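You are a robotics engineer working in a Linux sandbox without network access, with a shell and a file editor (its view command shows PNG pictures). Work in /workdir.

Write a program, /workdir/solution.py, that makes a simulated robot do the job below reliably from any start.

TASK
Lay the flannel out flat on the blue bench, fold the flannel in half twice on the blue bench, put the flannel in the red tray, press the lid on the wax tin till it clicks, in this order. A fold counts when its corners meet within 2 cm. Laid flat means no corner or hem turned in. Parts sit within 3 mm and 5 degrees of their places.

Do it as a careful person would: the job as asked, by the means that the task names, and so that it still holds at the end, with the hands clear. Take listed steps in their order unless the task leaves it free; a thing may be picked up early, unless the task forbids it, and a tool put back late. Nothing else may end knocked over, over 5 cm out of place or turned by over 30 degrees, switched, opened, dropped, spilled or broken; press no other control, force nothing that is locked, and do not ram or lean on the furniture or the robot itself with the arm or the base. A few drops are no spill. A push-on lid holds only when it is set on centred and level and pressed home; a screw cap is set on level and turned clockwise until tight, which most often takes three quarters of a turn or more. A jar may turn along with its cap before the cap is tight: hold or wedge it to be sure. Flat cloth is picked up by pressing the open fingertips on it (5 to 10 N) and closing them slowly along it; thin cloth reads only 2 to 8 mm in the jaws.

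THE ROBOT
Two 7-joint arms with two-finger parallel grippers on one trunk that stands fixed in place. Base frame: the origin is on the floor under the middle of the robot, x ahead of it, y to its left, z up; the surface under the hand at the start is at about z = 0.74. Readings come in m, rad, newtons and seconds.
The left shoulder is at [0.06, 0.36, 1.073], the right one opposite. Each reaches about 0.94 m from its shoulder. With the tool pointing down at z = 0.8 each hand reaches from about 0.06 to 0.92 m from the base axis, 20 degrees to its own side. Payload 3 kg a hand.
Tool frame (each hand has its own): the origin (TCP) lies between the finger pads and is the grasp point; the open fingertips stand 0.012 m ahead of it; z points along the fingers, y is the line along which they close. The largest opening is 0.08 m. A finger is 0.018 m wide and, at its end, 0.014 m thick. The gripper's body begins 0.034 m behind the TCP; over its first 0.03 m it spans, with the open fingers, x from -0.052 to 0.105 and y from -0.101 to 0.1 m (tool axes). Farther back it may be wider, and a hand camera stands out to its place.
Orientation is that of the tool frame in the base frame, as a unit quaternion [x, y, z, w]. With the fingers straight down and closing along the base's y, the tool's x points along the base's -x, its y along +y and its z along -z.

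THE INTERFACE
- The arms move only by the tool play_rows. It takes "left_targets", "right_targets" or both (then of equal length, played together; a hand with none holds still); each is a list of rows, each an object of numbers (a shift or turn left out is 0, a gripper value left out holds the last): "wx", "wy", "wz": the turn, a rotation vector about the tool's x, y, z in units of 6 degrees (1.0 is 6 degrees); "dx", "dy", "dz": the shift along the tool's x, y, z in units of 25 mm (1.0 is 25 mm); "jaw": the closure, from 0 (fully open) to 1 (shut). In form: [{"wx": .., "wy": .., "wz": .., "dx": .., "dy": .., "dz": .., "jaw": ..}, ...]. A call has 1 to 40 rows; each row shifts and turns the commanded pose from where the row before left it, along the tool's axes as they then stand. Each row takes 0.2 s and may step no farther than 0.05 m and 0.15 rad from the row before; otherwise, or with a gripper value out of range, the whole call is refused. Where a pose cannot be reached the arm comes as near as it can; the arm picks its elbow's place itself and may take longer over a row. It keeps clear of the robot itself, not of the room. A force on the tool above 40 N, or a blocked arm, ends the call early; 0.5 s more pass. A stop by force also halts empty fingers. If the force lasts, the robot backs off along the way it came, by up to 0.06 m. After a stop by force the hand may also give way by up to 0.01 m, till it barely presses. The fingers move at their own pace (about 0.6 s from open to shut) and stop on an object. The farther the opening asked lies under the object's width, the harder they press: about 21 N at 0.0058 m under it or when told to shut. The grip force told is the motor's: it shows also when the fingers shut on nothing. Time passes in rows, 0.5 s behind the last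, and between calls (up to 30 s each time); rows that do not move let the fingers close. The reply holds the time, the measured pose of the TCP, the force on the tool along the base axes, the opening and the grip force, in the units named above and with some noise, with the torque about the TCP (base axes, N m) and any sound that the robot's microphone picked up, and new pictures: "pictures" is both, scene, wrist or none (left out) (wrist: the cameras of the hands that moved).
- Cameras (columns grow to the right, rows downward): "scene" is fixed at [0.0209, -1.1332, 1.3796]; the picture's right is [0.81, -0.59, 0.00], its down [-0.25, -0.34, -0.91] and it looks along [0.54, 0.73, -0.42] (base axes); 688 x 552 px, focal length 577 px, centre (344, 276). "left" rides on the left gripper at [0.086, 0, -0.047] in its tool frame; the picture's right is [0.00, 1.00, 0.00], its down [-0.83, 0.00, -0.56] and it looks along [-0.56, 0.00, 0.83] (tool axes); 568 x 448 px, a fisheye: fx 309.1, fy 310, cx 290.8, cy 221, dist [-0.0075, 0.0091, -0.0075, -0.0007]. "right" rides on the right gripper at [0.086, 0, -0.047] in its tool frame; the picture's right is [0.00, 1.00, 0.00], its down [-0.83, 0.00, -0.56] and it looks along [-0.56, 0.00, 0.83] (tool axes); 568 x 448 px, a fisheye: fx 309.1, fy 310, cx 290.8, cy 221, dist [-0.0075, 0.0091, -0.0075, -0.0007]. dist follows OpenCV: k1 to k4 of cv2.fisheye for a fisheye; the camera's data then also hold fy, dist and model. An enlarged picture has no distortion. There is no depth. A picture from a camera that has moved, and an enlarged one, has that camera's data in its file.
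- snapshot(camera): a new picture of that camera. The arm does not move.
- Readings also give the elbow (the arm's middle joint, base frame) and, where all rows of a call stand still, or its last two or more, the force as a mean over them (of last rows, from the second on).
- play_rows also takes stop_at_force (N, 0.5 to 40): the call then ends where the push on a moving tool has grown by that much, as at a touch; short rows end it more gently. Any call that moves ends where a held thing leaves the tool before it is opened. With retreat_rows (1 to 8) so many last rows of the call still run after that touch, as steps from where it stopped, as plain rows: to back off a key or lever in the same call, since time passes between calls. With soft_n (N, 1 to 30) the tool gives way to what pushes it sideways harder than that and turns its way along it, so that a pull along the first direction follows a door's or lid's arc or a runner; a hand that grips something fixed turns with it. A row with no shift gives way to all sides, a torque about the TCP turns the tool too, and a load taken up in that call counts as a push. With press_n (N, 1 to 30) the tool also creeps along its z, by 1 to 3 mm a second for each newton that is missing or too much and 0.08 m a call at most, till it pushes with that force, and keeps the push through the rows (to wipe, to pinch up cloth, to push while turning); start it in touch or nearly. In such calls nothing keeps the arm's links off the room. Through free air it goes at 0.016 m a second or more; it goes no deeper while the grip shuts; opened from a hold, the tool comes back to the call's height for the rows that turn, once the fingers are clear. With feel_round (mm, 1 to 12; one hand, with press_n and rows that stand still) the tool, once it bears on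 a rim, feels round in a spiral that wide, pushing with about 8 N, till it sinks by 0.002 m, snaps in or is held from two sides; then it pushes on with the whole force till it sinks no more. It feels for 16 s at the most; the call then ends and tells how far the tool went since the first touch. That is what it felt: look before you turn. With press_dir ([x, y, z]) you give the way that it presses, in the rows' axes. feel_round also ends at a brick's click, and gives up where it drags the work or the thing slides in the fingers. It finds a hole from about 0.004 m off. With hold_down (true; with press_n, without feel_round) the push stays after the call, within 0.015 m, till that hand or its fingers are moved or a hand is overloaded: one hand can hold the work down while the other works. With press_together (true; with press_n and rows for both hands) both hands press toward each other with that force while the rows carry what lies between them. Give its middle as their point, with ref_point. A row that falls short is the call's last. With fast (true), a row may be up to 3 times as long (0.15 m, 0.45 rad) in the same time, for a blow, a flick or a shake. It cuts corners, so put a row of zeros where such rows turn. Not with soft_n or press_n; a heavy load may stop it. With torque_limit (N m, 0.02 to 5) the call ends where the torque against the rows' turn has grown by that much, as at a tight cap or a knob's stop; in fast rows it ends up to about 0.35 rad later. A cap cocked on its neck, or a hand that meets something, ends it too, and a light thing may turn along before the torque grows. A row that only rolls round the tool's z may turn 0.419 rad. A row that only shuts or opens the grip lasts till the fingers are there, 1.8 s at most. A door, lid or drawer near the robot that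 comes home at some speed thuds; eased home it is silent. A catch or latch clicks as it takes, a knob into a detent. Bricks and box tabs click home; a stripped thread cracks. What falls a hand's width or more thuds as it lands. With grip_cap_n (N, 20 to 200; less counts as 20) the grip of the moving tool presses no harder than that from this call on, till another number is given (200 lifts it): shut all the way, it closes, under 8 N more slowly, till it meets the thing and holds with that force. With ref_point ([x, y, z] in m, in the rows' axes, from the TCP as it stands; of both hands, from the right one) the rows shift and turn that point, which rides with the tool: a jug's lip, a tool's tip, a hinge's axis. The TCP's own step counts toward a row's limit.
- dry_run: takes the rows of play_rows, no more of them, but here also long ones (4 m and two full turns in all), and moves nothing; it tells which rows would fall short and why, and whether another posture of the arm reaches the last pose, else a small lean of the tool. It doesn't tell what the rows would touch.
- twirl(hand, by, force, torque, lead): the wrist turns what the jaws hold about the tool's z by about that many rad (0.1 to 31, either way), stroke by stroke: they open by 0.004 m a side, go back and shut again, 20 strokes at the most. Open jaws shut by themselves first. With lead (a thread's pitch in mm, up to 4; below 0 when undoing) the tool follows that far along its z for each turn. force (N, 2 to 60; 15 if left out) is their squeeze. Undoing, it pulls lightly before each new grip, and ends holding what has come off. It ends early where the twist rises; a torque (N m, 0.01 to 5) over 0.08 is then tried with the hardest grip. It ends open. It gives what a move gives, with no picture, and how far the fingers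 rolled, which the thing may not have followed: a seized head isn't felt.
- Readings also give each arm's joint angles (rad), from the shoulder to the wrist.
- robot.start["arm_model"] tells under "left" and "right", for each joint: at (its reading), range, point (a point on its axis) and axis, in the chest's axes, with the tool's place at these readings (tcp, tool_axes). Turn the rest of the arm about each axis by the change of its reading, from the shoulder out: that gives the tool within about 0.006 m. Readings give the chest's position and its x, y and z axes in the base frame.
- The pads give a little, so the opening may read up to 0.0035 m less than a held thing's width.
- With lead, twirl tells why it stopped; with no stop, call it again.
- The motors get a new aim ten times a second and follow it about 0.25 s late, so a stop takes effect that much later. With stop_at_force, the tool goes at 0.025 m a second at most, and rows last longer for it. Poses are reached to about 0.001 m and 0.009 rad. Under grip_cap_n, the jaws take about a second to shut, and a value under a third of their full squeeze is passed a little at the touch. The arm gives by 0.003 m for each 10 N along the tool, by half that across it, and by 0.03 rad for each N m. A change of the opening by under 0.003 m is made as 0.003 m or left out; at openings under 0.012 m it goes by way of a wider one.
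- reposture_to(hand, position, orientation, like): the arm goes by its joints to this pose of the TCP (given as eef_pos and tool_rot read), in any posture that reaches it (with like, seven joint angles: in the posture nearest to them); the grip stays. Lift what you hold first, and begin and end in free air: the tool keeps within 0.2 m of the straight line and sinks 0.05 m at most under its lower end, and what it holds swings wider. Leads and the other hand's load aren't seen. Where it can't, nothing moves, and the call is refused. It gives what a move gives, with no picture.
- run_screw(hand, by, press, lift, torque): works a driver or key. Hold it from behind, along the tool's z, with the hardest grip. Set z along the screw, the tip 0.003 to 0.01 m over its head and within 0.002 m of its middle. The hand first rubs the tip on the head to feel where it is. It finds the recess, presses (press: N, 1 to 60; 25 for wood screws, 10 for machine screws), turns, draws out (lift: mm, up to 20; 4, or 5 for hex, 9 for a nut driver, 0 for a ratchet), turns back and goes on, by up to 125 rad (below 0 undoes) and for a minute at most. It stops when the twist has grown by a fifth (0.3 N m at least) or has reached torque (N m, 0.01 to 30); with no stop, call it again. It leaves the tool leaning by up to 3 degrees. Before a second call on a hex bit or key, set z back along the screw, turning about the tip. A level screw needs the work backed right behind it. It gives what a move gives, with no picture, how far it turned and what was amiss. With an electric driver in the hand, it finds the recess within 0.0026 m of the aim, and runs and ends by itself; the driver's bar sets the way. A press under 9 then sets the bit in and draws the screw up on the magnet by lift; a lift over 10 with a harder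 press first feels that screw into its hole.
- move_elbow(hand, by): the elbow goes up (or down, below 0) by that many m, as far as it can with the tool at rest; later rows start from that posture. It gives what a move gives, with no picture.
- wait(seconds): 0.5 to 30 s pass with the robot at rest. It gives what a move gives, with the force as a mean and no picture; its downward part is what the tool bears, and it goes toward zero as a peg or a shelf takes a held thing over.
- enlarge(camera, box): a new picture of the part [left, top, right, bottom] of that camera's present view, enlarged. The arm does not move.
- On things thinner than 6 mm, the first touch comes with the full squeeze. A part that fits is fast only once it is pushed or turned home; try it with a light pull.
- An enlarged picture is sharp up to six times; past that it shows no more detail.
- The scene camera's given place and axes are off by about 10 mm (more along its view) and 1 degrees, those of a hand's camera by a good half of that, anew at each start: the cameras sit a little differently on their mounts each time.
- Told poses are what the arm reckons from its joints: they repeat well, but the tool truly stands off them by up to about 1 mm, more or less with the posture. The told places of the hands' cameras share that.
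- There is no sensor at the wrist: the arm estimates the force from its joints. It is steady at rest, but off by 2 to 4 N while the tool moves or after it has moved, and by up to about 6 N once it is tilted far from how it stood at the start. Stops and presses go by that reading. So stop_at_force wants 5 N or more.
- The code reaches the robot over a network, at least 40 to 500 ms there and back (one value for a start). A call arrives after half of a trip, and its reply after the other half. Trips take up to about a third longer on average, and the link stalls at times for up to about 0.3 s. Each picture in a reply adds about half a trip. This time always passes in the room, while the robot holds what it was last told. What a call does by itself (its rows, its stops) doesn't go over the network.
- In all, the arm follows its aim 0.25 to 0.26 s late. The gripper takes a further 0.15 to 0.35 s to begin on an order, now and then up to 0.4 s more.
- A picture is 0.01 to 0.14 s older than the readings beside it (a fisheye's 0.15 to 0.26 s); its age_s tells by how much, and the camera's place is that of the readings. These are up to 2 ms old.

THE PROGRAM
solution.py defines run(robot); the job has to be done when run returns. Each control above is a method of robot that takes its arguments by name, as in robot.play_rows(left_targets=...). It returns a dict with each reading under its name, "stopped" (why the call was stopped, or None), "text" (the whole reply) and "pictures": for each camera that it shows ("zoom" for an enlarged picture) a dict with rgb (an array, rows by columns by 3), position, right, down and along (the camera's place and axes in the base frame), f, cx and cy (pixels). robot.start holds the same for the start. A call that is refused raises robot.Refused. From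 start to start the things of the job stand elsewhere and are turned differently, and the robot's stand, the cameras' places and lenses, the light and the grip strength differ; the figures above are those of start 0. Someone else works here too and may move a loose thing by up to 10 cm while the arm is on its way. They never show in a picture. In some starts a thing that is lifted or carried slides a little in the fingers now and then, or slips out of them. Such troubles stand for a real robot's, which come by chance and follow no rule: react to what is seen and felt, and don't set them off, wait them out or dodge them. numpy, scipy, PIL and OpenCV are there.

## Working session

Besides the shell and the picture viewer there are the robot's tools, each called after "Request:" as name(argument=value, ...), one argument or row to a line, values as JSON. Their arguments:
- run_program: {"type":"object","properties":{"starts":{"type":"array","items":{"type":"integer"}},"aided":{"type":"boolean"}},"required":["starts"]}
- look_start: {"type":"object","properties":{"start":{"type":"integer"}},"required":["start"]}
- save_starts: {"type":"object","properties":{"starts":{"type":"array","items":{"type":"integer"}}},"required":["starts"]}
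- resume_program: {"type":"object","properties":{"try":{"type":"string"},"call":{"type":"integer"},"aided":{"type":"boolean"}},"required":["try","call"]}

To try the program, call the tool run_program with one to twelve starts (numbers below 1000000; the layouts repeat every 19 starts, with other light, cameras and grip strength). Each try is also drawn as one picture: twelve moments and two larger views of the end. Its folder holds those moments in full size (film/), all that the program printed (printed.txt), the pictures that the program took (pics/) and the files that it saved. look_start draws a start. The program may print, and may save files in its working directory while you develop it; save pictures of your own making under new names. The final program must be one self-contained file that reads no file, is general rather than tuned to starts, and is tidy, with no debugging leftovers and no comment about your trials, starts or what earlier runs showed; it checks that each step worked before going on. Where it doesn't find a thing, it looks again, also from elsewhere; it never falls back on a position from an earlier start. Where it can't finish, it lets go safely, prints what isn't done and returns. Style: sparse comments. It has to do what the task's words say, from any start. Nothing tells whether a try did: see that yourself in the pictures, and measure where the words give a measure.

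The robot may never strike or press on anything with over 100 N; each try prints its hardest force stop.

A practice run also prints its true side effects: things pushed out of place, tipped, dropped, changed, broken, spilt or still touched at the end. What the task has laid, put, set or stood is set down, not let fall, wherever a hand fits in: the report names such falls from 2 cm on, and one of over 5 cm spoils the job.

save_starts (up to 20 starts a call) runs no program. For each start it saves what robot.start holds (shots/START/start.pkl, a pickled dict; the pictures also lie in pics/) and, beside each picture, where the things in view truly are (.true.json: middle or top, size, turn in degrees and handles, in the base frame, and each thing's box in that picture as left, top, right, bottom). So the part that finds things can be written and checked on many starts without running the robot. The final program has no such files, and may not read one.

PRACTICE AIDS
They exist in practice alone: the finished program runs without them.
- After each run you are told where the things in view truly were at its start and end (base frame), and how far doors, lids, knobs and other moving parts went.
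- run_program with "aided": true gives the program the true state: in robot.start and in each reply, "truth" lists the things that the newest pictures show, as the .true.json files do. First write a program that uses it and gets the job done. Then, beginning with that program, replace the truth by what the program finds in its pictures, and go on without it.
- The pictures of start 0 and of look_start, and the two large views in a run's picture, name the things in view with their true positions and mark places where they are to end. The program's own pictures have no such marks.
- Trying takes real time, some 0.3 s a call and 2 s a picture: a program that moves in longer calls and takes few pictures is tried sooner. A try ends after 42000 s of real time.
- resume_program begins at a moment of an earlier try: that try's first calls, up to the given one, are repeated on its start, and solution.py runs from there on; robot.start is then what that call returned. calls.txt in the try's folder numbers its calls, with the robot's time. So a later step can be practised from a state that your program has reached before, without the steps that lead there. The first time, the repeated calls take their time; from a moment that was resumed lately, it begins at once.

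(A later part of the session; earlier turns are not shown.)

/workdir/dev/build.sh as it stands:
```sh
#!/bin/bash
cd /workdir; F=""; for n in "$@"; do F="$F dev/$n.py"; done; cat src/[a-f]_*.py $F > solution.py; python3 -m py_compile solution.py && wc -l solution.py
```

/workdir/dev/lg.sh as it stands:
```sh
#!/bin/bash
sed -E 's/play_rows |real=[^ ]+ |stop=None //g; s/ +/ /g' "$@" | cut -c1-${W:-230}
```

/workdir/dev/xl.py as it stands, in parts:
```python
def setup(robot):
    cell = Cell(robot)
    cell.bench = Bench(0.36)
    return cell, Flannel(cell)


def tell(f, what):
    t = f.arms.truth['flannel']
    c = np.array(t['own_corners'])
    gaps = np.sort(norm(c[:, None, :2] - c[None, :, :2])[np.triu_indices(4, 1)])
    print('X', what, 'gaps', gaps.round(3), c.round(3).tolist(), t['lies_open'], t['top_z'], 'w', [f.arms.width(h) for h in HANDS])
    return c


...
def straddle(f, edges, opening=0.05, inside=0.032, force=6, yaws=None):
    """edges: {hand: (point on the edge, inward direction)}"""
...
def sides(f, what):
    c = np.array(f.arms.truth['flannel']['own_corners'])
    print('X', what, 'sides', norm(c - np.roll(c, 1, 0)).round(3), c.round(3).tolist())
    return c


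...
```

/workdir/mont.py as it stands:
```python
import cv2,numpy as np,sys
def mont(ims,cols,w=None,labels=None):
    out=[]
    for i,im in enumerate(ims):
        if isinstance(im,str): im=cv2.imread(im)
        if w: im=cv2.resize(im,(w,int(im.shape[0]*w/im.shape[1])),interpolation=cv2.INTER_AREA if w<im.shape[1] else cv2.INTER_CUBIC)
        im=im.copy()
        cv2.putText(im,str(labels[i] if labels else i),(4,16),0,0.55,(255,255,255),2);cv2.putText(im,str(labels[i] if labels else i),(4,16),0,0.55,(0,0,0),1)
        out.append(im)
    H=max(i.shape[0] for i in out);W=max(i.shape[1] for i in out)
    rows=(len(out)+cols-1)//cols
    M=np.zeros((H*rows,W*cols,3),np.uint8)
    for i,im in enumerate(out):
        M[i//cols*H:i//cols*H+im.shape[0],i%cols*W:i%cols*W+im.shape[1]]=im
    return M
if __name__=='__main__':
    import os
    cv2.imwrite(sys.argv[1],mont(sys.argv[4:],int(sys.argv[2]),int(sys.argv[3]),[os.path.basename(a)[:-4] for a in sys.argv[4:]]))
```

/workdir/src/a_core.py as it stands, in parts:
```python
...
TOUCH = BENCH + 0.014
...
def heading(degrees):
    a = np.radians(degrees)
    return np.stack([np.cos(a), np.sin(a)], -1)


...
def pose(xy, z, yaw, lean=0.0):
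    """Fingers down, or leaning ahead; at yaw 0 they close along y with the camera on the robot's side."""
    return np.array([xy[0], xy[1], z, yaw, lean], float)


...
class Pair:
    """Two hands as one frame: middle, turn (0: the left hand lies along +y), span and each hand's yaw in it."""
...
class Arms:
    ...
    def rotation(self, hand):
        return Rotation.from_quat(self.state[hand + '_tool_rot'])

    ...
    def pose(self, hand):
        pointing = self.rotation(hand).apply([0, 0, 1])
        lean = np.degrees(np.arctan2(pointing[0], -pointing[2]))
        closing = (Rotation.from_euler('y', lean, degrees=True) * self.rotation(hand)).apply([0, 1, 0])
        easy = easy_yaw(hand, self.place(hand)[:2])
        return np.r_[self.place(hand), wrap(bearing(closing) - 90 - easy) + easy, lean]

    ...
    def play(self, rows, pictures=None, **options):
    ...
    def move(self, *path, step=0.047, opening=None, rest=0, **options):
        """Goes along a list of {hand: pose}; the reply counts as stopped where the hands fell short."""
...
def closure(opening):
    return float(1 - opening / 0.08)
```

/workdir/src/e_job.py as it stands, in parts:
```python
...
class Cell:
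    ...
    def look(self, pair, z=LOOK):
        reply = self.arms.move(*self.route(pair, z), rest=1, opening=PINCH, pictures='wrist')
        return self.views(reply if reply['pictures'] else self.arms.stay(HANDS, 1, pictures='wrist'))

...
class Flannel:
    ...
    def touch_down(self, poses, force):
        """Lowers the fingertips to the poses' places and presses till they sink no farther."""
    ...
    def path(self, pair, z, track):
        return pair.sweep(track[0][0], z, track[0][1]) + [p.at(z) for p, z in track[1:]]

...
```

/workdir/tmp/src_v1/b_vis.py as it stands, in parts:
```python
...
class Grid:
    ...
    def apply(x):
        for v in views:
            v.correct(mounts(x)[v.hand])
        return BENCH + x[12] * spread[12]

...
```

```bash
cd /workdir; cut -c1-150 runs/013_start10/printed.txt; cut -c1-200 runs/014_start10/printed.txt; W=220 dev/lg.sh runs/014_start10/log.txt | grep -v TRUE | head -12; grep -h -o 'stop=stopped[^;]*' runs/012*/log.txt | sed -E 's/row [0-9]+ \([a-z]+ hand\)//; s/[0-9.]+/N/g' | cut -c1-150 | sort | uniq -c | sort -rn | head; grep -h -i -E 'hardest' runs/012*/printed.txt | head -3
```

```text
X right (0.5, -0.1) 90 F 7 open 0.045 0.003 z0 0.7561 w 0.0052 0.0052 g 25.5 [[0.56, -0.175, 0.742], [0.572, -0.154, 0.745], [0.556, -0.179, 0.745], [
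X right (0.5, -0.1) 90 F 15 open 0.045 cap z0 0.7558 w 0.0072 0.006 g 33.4 [[0.564, -0.176, 0.741], [0.571, -0.158, 0.745], [0.555, -0.184, 0.746], [0
X right (0.5, -0.1) 90 F 7 open 0.08 cap z0 0.7562 w 0.0044 0.0044 g 31.8 [[0.56, -0.17, 0.744], [0.558, -0.154, 0.749], [0.547, -0.177, 0.752], [0.51
X right (0.5, -0.1) 90 F 15 open 0.08 0.004 z0 0.7558 w 0.0092 0.0056 g 24.4 [[0.53, -0.164, 0.741], [0.545, -0.155, 0.742], [0.526, -0.173, 0.751], [
X right (0.5, -0.1) 90 F 25 open 0.06 cap z0 0.7550 w 0.0068 0.0064 g 28.9 [[0.52, -0.162, 0.746], [0.532, -0.149, 0.748], [0.523, -0.169, 0.761], [0.
X shut gaps [0.002 0.011 0.013 0.014 0.021 0.022] [[0.554, -0.181, 0.741], [0.576, -0.185, 0.749], [0.574, -0.186, 0.741], [0.564, -0.177, 0.741]] 0.24 0.78 w [0.008, 0.0448]
X lifted gaps [0.007 0.014 0.015 0.018 0.023 0.029] [[0.513, -0.165, 0.799], [0.542, -0.161, 0.79], [0.53, -0.17, 0.792], [0.519, -0.162, 0.798]] 0.06 0.963 w [0.004, 0.0448]
X over tray gaps [0.009 0.017 0.018 0.022 0.028 0.035] [[0.59, 0.171, 0.764], [0.625, 0.175, 0.756], [0.611, 0.165, 0.757], [0.597, 0.176, 0.763]] 0.07 0.928 w [0.004, 0.0448]
X laid gaps [0.011 0.024 0.024 0.027 0.048 0.05 ] [[0.579, 0.145, 0.745], [0.627, 0.16, 0.759], [0.627, 0.149, 0.745], [0.603, 0.148, 0.745]] 0.23 0.783 w [0.004, 0.0448]
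X end gaps [0.012 0.024 0.024 0.028 0.048 0.052] [[0.58, 0.145, 0.745], [0.629, 0.161, 0.759], [0.628, 0.149, 0.745], [0.604, 0.148, 0.745]] 0.26 0.781 w [0.04, 0.0448]
#1 t=200.4 l:[ 0.4506 -0.0491 0.9497 -89.838 0.0809] F[-0.2, -0.7, 1.1] w0.0452 g0.3 r:[ 0.4995 -0.4185 1.0006 90. 0. ] F[-1.0, 1.3, 0.0] w0.0448 g0.2
#2 t=203.3 l:[ 0.4165 -0.1068 0.7667 -90.1625 -0.1625] F[0.6, 1.4, 1.8] w0.0504 g0.0 r:[ 0.4996 -0.4184 1.0007 90. 0. ] F[-0.4, 1.6, 0.5] w0.0448 g0.1
#3 t=204.7 l:[ 0.4192 -0.1055 0.7558 -90.1625 0.1625] F[-1.4, 0.5, 6.2] w0.05 g0.0 r:[ 0.4996 -0.4186 1.0007 90. 0. ] F[-0.2, 1.7, 0.3] w0.0448 g0.0
#4 t=206.0 l:[ 0.4191 -0.1054 0.7558 -90.3246 0.163 ] F[-1.3, 0.1, 5.6] w0.05 g0.1 r:[ 0.4996 -0.4185 1.0007 90. 0. ] F[-0.2, 1.7, 0.3] w0.0448 g0.1
#5 t=209.8 l:[ 0.4404 -0.1066 0.7588 -90.1616 0.3239] F[-4.5, -0.3, 13.4] w0.008 g37.1 r:[ 0.4994 -0.4185 1.0008 90. 0. ] F[0.2, 1.4, 0.6] w0.0448 g0.1
#6 t=210.8 l:[ 0.4404 -0.1066 0.7588 -90.1616 0.3239] F[-4.1, -0.5, 12.8] w0.008 g36.9 r:[ 0.4994 -0.4185 1.0008 90. 0. ] F[0.0, 1.5, 0.6] w0.0448 g0.0
#7 t=211.7 l:[ 0.4404 -0.1066 0.7588 -90.1616 0.3239] F[-4.2, -0.6, 12.6] w0.008 g37.1 r:[ 0.4994 -0.4185 1.0008 90. 0. ] F[0.1, 1.5, 0.6] w0.0448 g0.1 [0.3 0.22 1.25] [ 0.07 -0.36 1.4 ]
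#8 t=214.8 l:[ 0.5423 -0.1058 0.9481 -89.6745 -0.3255] F[-0.1, -0.7, -1.7] w0.004 g39.3 r:[ 0.4996 -0.4185 1.0007 90. 0. ] F[-0.3, 1.6, 1.8] w0.0448 g0.1 [0.27 0.26 1.3 ] [ 0.07 -0.36 1.4 ]
#9 t=218.0 l:[ 0.6227 0.2296 0.9131 -90.162 0.0809] F[1.1, 0.1, -0.5] w0.004 g38.8 r:[ 0.4996 -0.4188 1.0004 90. 0. ] F[0.1, 1.4, 0.8] w0.0448 g0.0 [0.24 0.38 1.34] [ 0.07 -0.36 1.4 ]
#10 t=222.3 l:[ 0.4978 0.2296 0.7673 -89.9995 0.3242] F[2.3, -0.5, 5.1] w0.004 g39.0 r:[ 0.4996 -0.4187 1.0004 90. 0. ] F[-0.1, 1.7, 0.9] w0.0448 g0.1 [0.27 0.37 1.32] [ 0.07 -0.36 1.4 ]
#11 t=223.9 l:[ 0.4978 0.2296 0.766 -89.9998 0.1621] F[1.4, -0.3, 1.5] w0.04 g0.0 r:[ 0.4996 -0.4188 1.0004 90. 0. ] F[-0.1, 1.7, 0.9] w0.0448 g0.0
#12 t=226.3 l:[ 0.5512 0.3204 1.004 -89.9998 -0.081 ] F[-0.1, 0.0, 0.2] w0.04 g0.0 r:[ 0.4996 -0.4186 1.0004 90. 0. ] F[-0.4, 1.8, 0.2] w0.0448 g0.0 [0.12 0.34 1.39] [ 0.07 -0.36 1.4 ]
     98 stop=stopped in : the force on the tool changed by as much as was asked
     11 stop=stopped in : the arm was blocked (arm near the other arm)
      9 stop=stopped in : the force on the tool passed its limit at N N (the readings are from after the stop)
      7 stop=stopped in : the arm was blocked (forearm on the other arm)
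      4 stop=stopped in : the arm was blocked (hand on the other arm)
      3 stop=stopped in : the held thing left the tool
```

```bash
cd /workdir; cat > dev/x5.py <<'E'
def sweep_open(f, hand, inward, opening):
    arms = f.arms
    n = 4
    dy = float(-np.sign(arms.rotation(hand).inv().apply(np.r_[inward, 0])[1]) * (opening - 0.004) / 2 / n / 0.025)
    arms.play({hand: [dict(jaw=closure(0.004 + (opening - 0.004) * min((k + 1) / n, 1)), dy=dy * (k > 0)) for k in range(n + 1)]}, grip_cap_n=200)


def run(robot):
    cell, f = setup(robot)
    arms = f.arms
    arms.move({'left': pose([0.45, -0.05], 0.95, -90), 'right': pose([0.5, -0.42], 1.0, 90)})
    straddle(f, {'left': (np.array([0.411, -0.105]), heading(0))}, yaws={'left': -90})
    p = arms.pose('left')
    L = lambda x, y, z, yaw=-90: {'left': pose([x, y], TOUCH + z, yaw)}
    arms.move(L(p[0] + 0.003, p[1], 0.03), L(p[0] + 0.03, p[1], 0.09), L(p[0] + 0.08, p[1], 0.14), L(p[0] + 0.1, p[1], 0.19), step=0.03, rest=1, pictures='wrist')
    tell(f, 'lifted')
    y = 0.23 + 0.065
    arms.move(L(0.55, y - 0.40, 0.19, -180), rest=2, pictures='wrist')
    tell(f, 'turned')
    arms.move(*(L(0.55, y - d, z, -180) for d, z in [(0.38, 0.15), (0.30, 0.09), (0.22, 0.06)]), step=0.025, pictures='both')
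    tell(f, 'dragged')
    arms.move(*(L(0.55, y - d, z, -180) for d, z in [(0.15, 0.055), (0.08, 0.04)]), step=0.02, pictures='both')
    tell(f, 'over rim')
    arms.move(*(L(0.55, y - d, z, -180) for d, z in [(0.02, 0.022), (0, 0.015)]), step=0.015, pictures='both')
    tell(f, 'laid')
    sweep_open(f, 'left', heading(-90), 0.024)
    arms.move(L(0.55, y + 0.01, 0.1, -180), L(0.55, 0.34, 0.25, -90), rest=2, pictures='both')
    tell(f, 'end')
E
dev/build.sh xl x5
```

```text
1499 solution.py
```

Request:
resume_program(
  try="012_start10",
  call=92,
  aided=true,
)

```text
start 10: the program ran to its end; ended at 233 s after 14 calls; force stops 0; side effects: none; picture: runs/017_start10/film.png
truly, at the start (base frame, m): flannel middle [0.509, -0.075, 0.758], its own corners [[0.52, -0.079, 0.741], [0.603, -0.141, 0.741], [0.531, -0.194, 0.741], [0.388, 0.031, 0.741]], 32% lying open; blue bench top [0.698, -0.2, 0.74], turned -90.0 degrees; red tray top [0.55, 0.23, 0.744], turned -90.0 degrees; wax tin middle [0.478, -0.474, 0.753], turned 95.0 degrees; wax tin lid middle [0.632, -0.371, 0.746], turned -74.0 degrees; red tray middle [0.55, 0.23, 0.755], turned -90.0 degrees
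truly, at the end (base frame, m): flannel middle [0.552, 0.241, 0.748], its own corners [[0.469, 0.169, 0.745], [0.476, 0.161, 0.761], [0.47, 0.163, 0.75], [0.473, 0.165, 0.748]], 27% lying open; blue bench top [0.698, -0.2, 0.74], turned -90.0 degrees; red tray top [0.55, 0.23, 0.744], turned -90.0 degrees; wax tin middle [0.478, -0.474, 0.753], turned 95.0 degrees; wax tin lid middle [0.632, -0.371, 0.746], turned -74.0 degrees; red tray middle [0.55, 0.23, 0.755], turned -90.0 degrees
X shut gaps [0.002 0.011 0.013 0.014 0.021 0.022] [[0.554, -0.178, 0.741], [0.576, -0.182, 0.749], [0.574, -0.183, 0.741], [0.564, -0.174, 0.741]] 0.24 0.775 w [0.0044, 0.0448]
X lifted gaps [0.008 0.01  0.015 0.019 0.029 0.034] [[0.519, -0.176, 0.797], [0.553, -0.176, 0.794], [0.534, -0.174, 0.792], [0.525, -0.17, 0.793]] 0.07 0.961 w [0.0044, 0.0448]
X turned gaps [0.009 0.009 0.013 0.02  0.028 0.033] [[0.481, -0.083, 0.797], [0.484, -0.116, 0.793], [0.484, -0.096, 0.792], [0.488, -0.088, 0.793]] 0.07 0.962 w [0.0044, 0.0448]
X dragged gaps [0.006 0.009 0.011 0.013 0.017 0.022] [[0.469, -0.016, 0.741], [0.472, -0.038, 0.751], [0.468, -0.033, 0.741], [0.475, -0.027, 0.741]] 0.19 0.832 w [0.0044, 0.0448]
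X over rim gaps [0.002 0.003 0.004 0.004 0.007 0.007] [[0.466, 0.114, 0.75], [0.472, 0.117, 0.777], [0.467, 0.112, 0.764], [0.47, 0.113, 0.759]] 0.18 0.812 w [0.0044, 0.0448]
X laid gaps [0.004 0.006 0.006 0.006 0.007 0.011] [[0.469, 0.169, 0.745], [0.476, 0.16, 0.76], [0.47, 0.163, 0.75], [0.473, 0.165, 0.748]] 0.23 0.787 w [0.0044, 0.0448]
X end gaps [0.004 0.005 0.006 0.006 0.006 0.011] [[0.469, 0.169, 0.745], [0.476, 0.161, 0.761], [0.47, 0.163, 0.75], [0.473, 0.165, 0.748]] 0.27 0.765 w [0.024, 0.0448]
```

View /workdir/runs/017_start10/film.png

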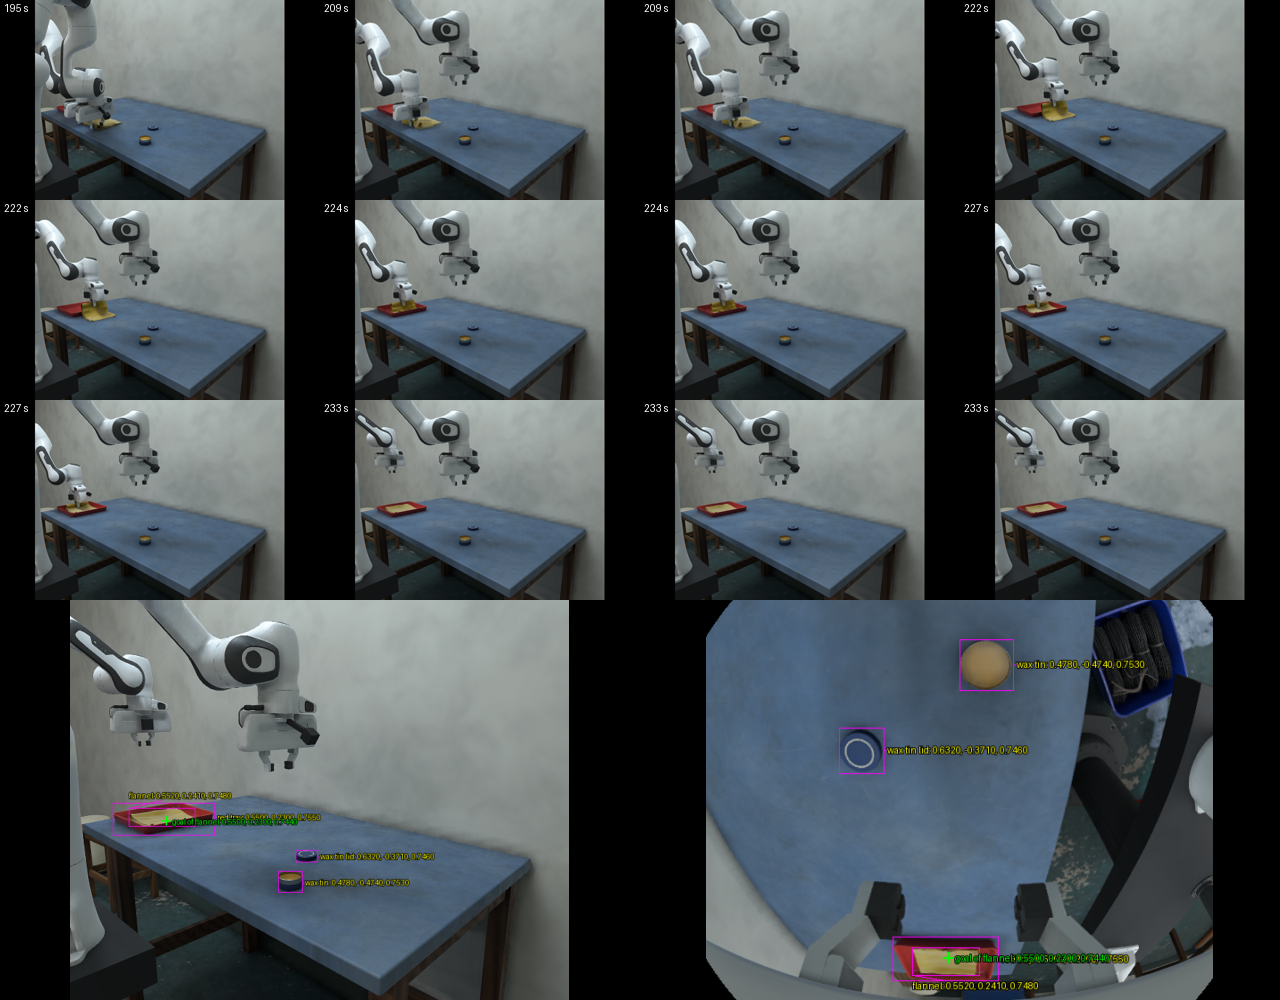

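```bash
cd /workdir; cat > dev/x6.py <<'E'
def iron(f, hand, corner, out, s0, force, yaw):
    arms = f.arms
    P = lambda z: {hand: pose(corner - out * s0, z, yaw)}
    arms.move(P(TOUCH + 0.06), P(TOUCH + 0.02), P(TOUCH + 0.012), opening=0.013)
    f.touch_down(P(TOUCH), force)
    n = 8
    dy = float(np.sign(arms.rotation(hand).inv().apply(np.r_[out, 0])[1]) * 0.067 / 2 / n / 0.025)
    arms.play({hand: [dict(jaw=closure(0.013 + 0.067 * min((k + 1) / n, 1)), dy=dy * (k > 0)) for k in range(n + 1)]}, press_n=force)
    arms.move({hand: pose(corner - out * 0.03, TOUCH + 0.08, yaw)}, rest=2, pictures='wrist')


def run(robot):
    cell, f = setup(robot)
    arms = f.arms
    out = heading(45)
    arms.move({'left': pose([0.68, 0.05], 0.85, -45), 'right': pose([0.55, -0.25], 1.0, 90)}, pictures='wrist')
    c = sides(f, 'start')
    ideal = lambda c: c[0, :2] + c[2, :2] - c[1, :2]
    for force in (7, 12):
        iron(f, 'left', ideal(c), out, 0.068, force, -45)
        c = sides(f, 'ironed')
    cell.look(Pair([0.55, -0.11], 0, 0.3, [-90, 90]))
E
dev/build.sh xl x6
```

```text
1493 solution.py
```

Request:
resume_program(
  try="012_start11",
  call=49,
  aided=true,
)

```text
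start 11: the program ran to its end; ended at 127 s after 12 calls; force stops 0; side effects: none; picture: runs/018_start11/film.png
truly, at the start (base frame, m): flannel middle [0.503, -0.132, 0.761], its own corners [[0.528, -0.137, 0.741], [0.59, -0.206, 0.741], [0.501, -0.251, 0.741], [0.434, -0.018, 0.741]], 30% lying open; blue bench top [0.698, -0.2, 0.74], turned -90.0 degrees; red tray top [0.55, 0.23, 0.744], turned -90.0 degrees; wax tin middle [0.71, -0.318, 0.753], turned 97.0 degrees; wax tin lid middle [0.695, -0.444, 0.746], turned -112.0 degrees; red tray middle [0.55, 0.23, 0.755], turned -90.0 degrees
truly, at the end (base frame, m): flannel middle [0.657, -0.016, 0.743], its own corners [[0.496, 0.111, 0.742], [0.486, -0.178, 0.741], [0.82, -0.175, 0.741], [0.793, 0.148, 0.741]], 91% lying open; blue bench top [0.698, -0.2, 0.74], turned -90.0 degrees; red tray top [0.55, 0.23, 0.744], turned -90.0 degrees; wax tin middle [0.71, -0.318, 0.753], turned 97.0 degrees; wax tin lid middle [0.695, -0.444, 0.746], turned -112.0 degrees; red tray middle [0.55, 0.23, 0.755], turned -90.0 degrees
X start sides [0.306 0.334 0.334 0.323] [[0.398, 0.07, 0.741], [0.401, -0.264, 0.741], [0.735, -0.258, 0.741], [0.704, 0.064, 0.741]]
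X ironed sides [0.307 0.329 0.332 0.327] [[0.445, 0.111, 0.741], [0.44, -0.218, 0.741], [0.772, -0.218, 0.741], [0.752, 0.108, 0.741]]
X ironed sides [0.299 0.289 0.334 0.324] [[0.496, 0.111, 0.742], [0.486, -0.178, 0.741], [0.82, -0.175, 0.741], [0.793, 0.148, 0.741]]
```

```bash
cd /workdir; python3 - <<'E'
import glob,sys
sys.path.insert(0,'/workdir')
from mont import mont
import cv2
fs=sorted(glob.glob('runs/018_start11/pics/*left.png'))
cv2.imwrite('tmp/m.png',mont(fs[-4:],4,450))
E
W=150 dev/lg.sh runs/018_start11/log.txt | grep -v TRUE
```

```text
#1 t=108.9 l:[ 0.6809 0.0505 0.8511 -44.6683 0.2802] F[-0.8, -1.2, 0.9] w0.0448 g0.0 r:[ 0.549 -0.2501 0.9992 90.0001 -0.081 ] F[-0.8, 1.2, 0.2] w0.04
#2 t=110.1 l:[ 0.6849 0.0279 0.7656 -45.1779 0.2117] F[-0.2, -0.6, 0.2] w0.0167 g0.1 r:[ 0.5497 -0.2493 0.9995 90.0002 -0.2431] F[-1.1, 1.0, 0.5] w0.0
#3 t=111.2 l:[ 0.6841 0.0273 0.7543 -45.178 0.1058] F[-0.3, 0.1, 1.7] w0.0127 g0.1 r:[ 0.5498 -0.2495 0.9996 90.0002 -0.2431] F[-0.8, 0.9, 0.0] w0.045
#4 t=112.4 l:[ 0.6843 0.0273 0.7541 -45.178 0.1058] F[-1.4, 0.8, 6.3] w0.0127 g0.0 r:[ 0.5496 -0.2495 0.9997 90.0002 -0.2431] F[-0.5, 0.9, 0.2] w0.045
#5 t=115.1 l:[ 0.7072 0.0495 0.754 -45.2838 0.1058] F[-0.9, -2.6, 4.6] w0.0796 g0.1 r:[ 0.5496 -0.2495 0.9996 89.8381 -0.243 ] F[-0.8, 0.8, 0.1] w0.04
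#6 t=116.5 l:[ 0.7112 0.057 0.8306 -44.7736 -0.4486] F[0.3, -1.9, -0.1] w0.08 g0.1 r:[ 0.5498 -0.2496 0.9996 90.0002 -0.2431] F[-1.1, 0.4, -0.7] w0.04
#7 t=117.7 l:[ 0.7288 0.0622 0.7662 -44.9227 0.2994] F[-0.9, -0.5, -0.6] w0.0521 g0.1 r:[ 0.5497 -0.2497 0.9996 89.8381 -0.243 ] F[-0.5, 0.1, 0.1] w0.
#8 t=119.0 l:[ 0.7293 0.0636 0.7543 -44.9223 -0.1059] F[-0.5, -0.2, 0.4] w0.012 g0.1 r:[ 0.5498 -0.2497 0.9995 89.8381 -0.243 ] F[0.3, 0.2, 0.4] w0.04
#9 t=120.1 l:[ 0.7305 0.0629 0.7537 -44.7727 0. ] F[-3.5, 1.4, 12.7] w0.012 g0.0 r:[ 0.5495 -0.2496 0.9998 90.0001 -0.081 ] F[0.3, 0.2, 0.5] w0.045 g0
#10 t=122.7 l:[ 0.7542 0.0855 0.754 -45.1339 0.1676] F[-2.9, -3.8, 12.7] w0.079 g0.1 r:[ 0.5495 -0.2497 0.9997 89.838 -0.0809] F[0.4, 0.1, 0.7] w0.045
#11 t=124.0 l:[ 0.7556 0.0915 0.8275 -45.0281 -0.2117] F[0.6, -0.4, -0.3] w0.08 g0.0 r:[ 0.5498 -0.2495 0.9996 90.0002 -0.2431] F[-1.0, 1.6, 0.9] w0.0
#12 t=126.8 l:[ 0.5499 0.0399 1.0798 -89.8379 -0.1621] F[0.1, 0.2, -0.8] w0.045 g0.2 r:[ 0.5493 -0.2601 1.0807 90. 0. ] F[0.0, -0.2, -1.7] w0.045 g0.1
```

View /workdir/tmp/m.png

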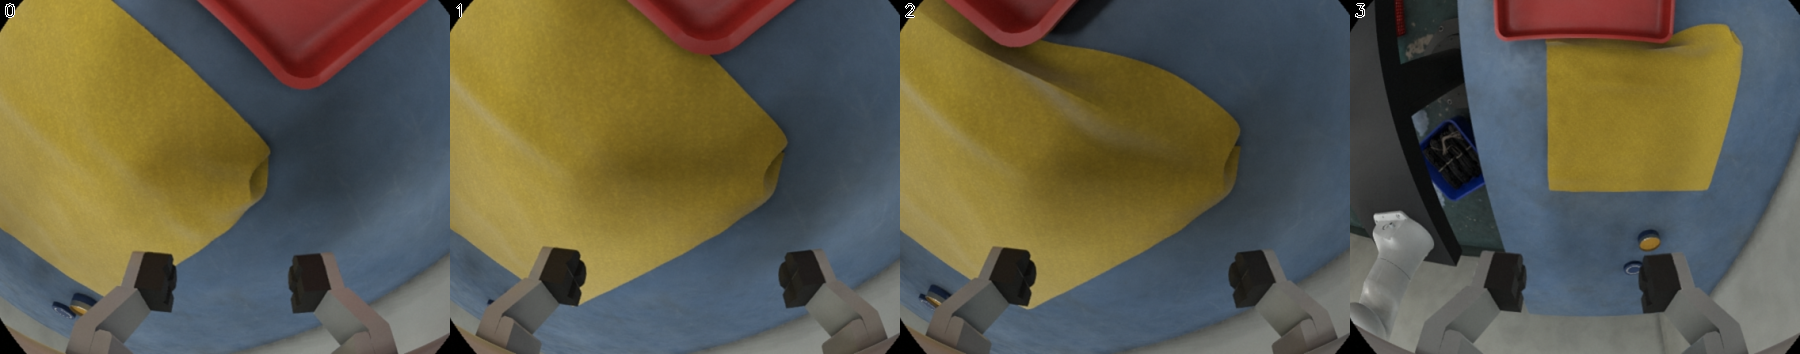

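```bash
cd /workdir; python3 - <<'E'
import glob,sys
sys.path.insert(0,'/workdir')
from mont import mont
import cv2
fs=sorted(glob.glob('runs/017_start10/pics/*left.png'))
cv2.imwrite('tmp/m.png',mont(fs[-7:],4,430))
E
```

```text
(no output)
```

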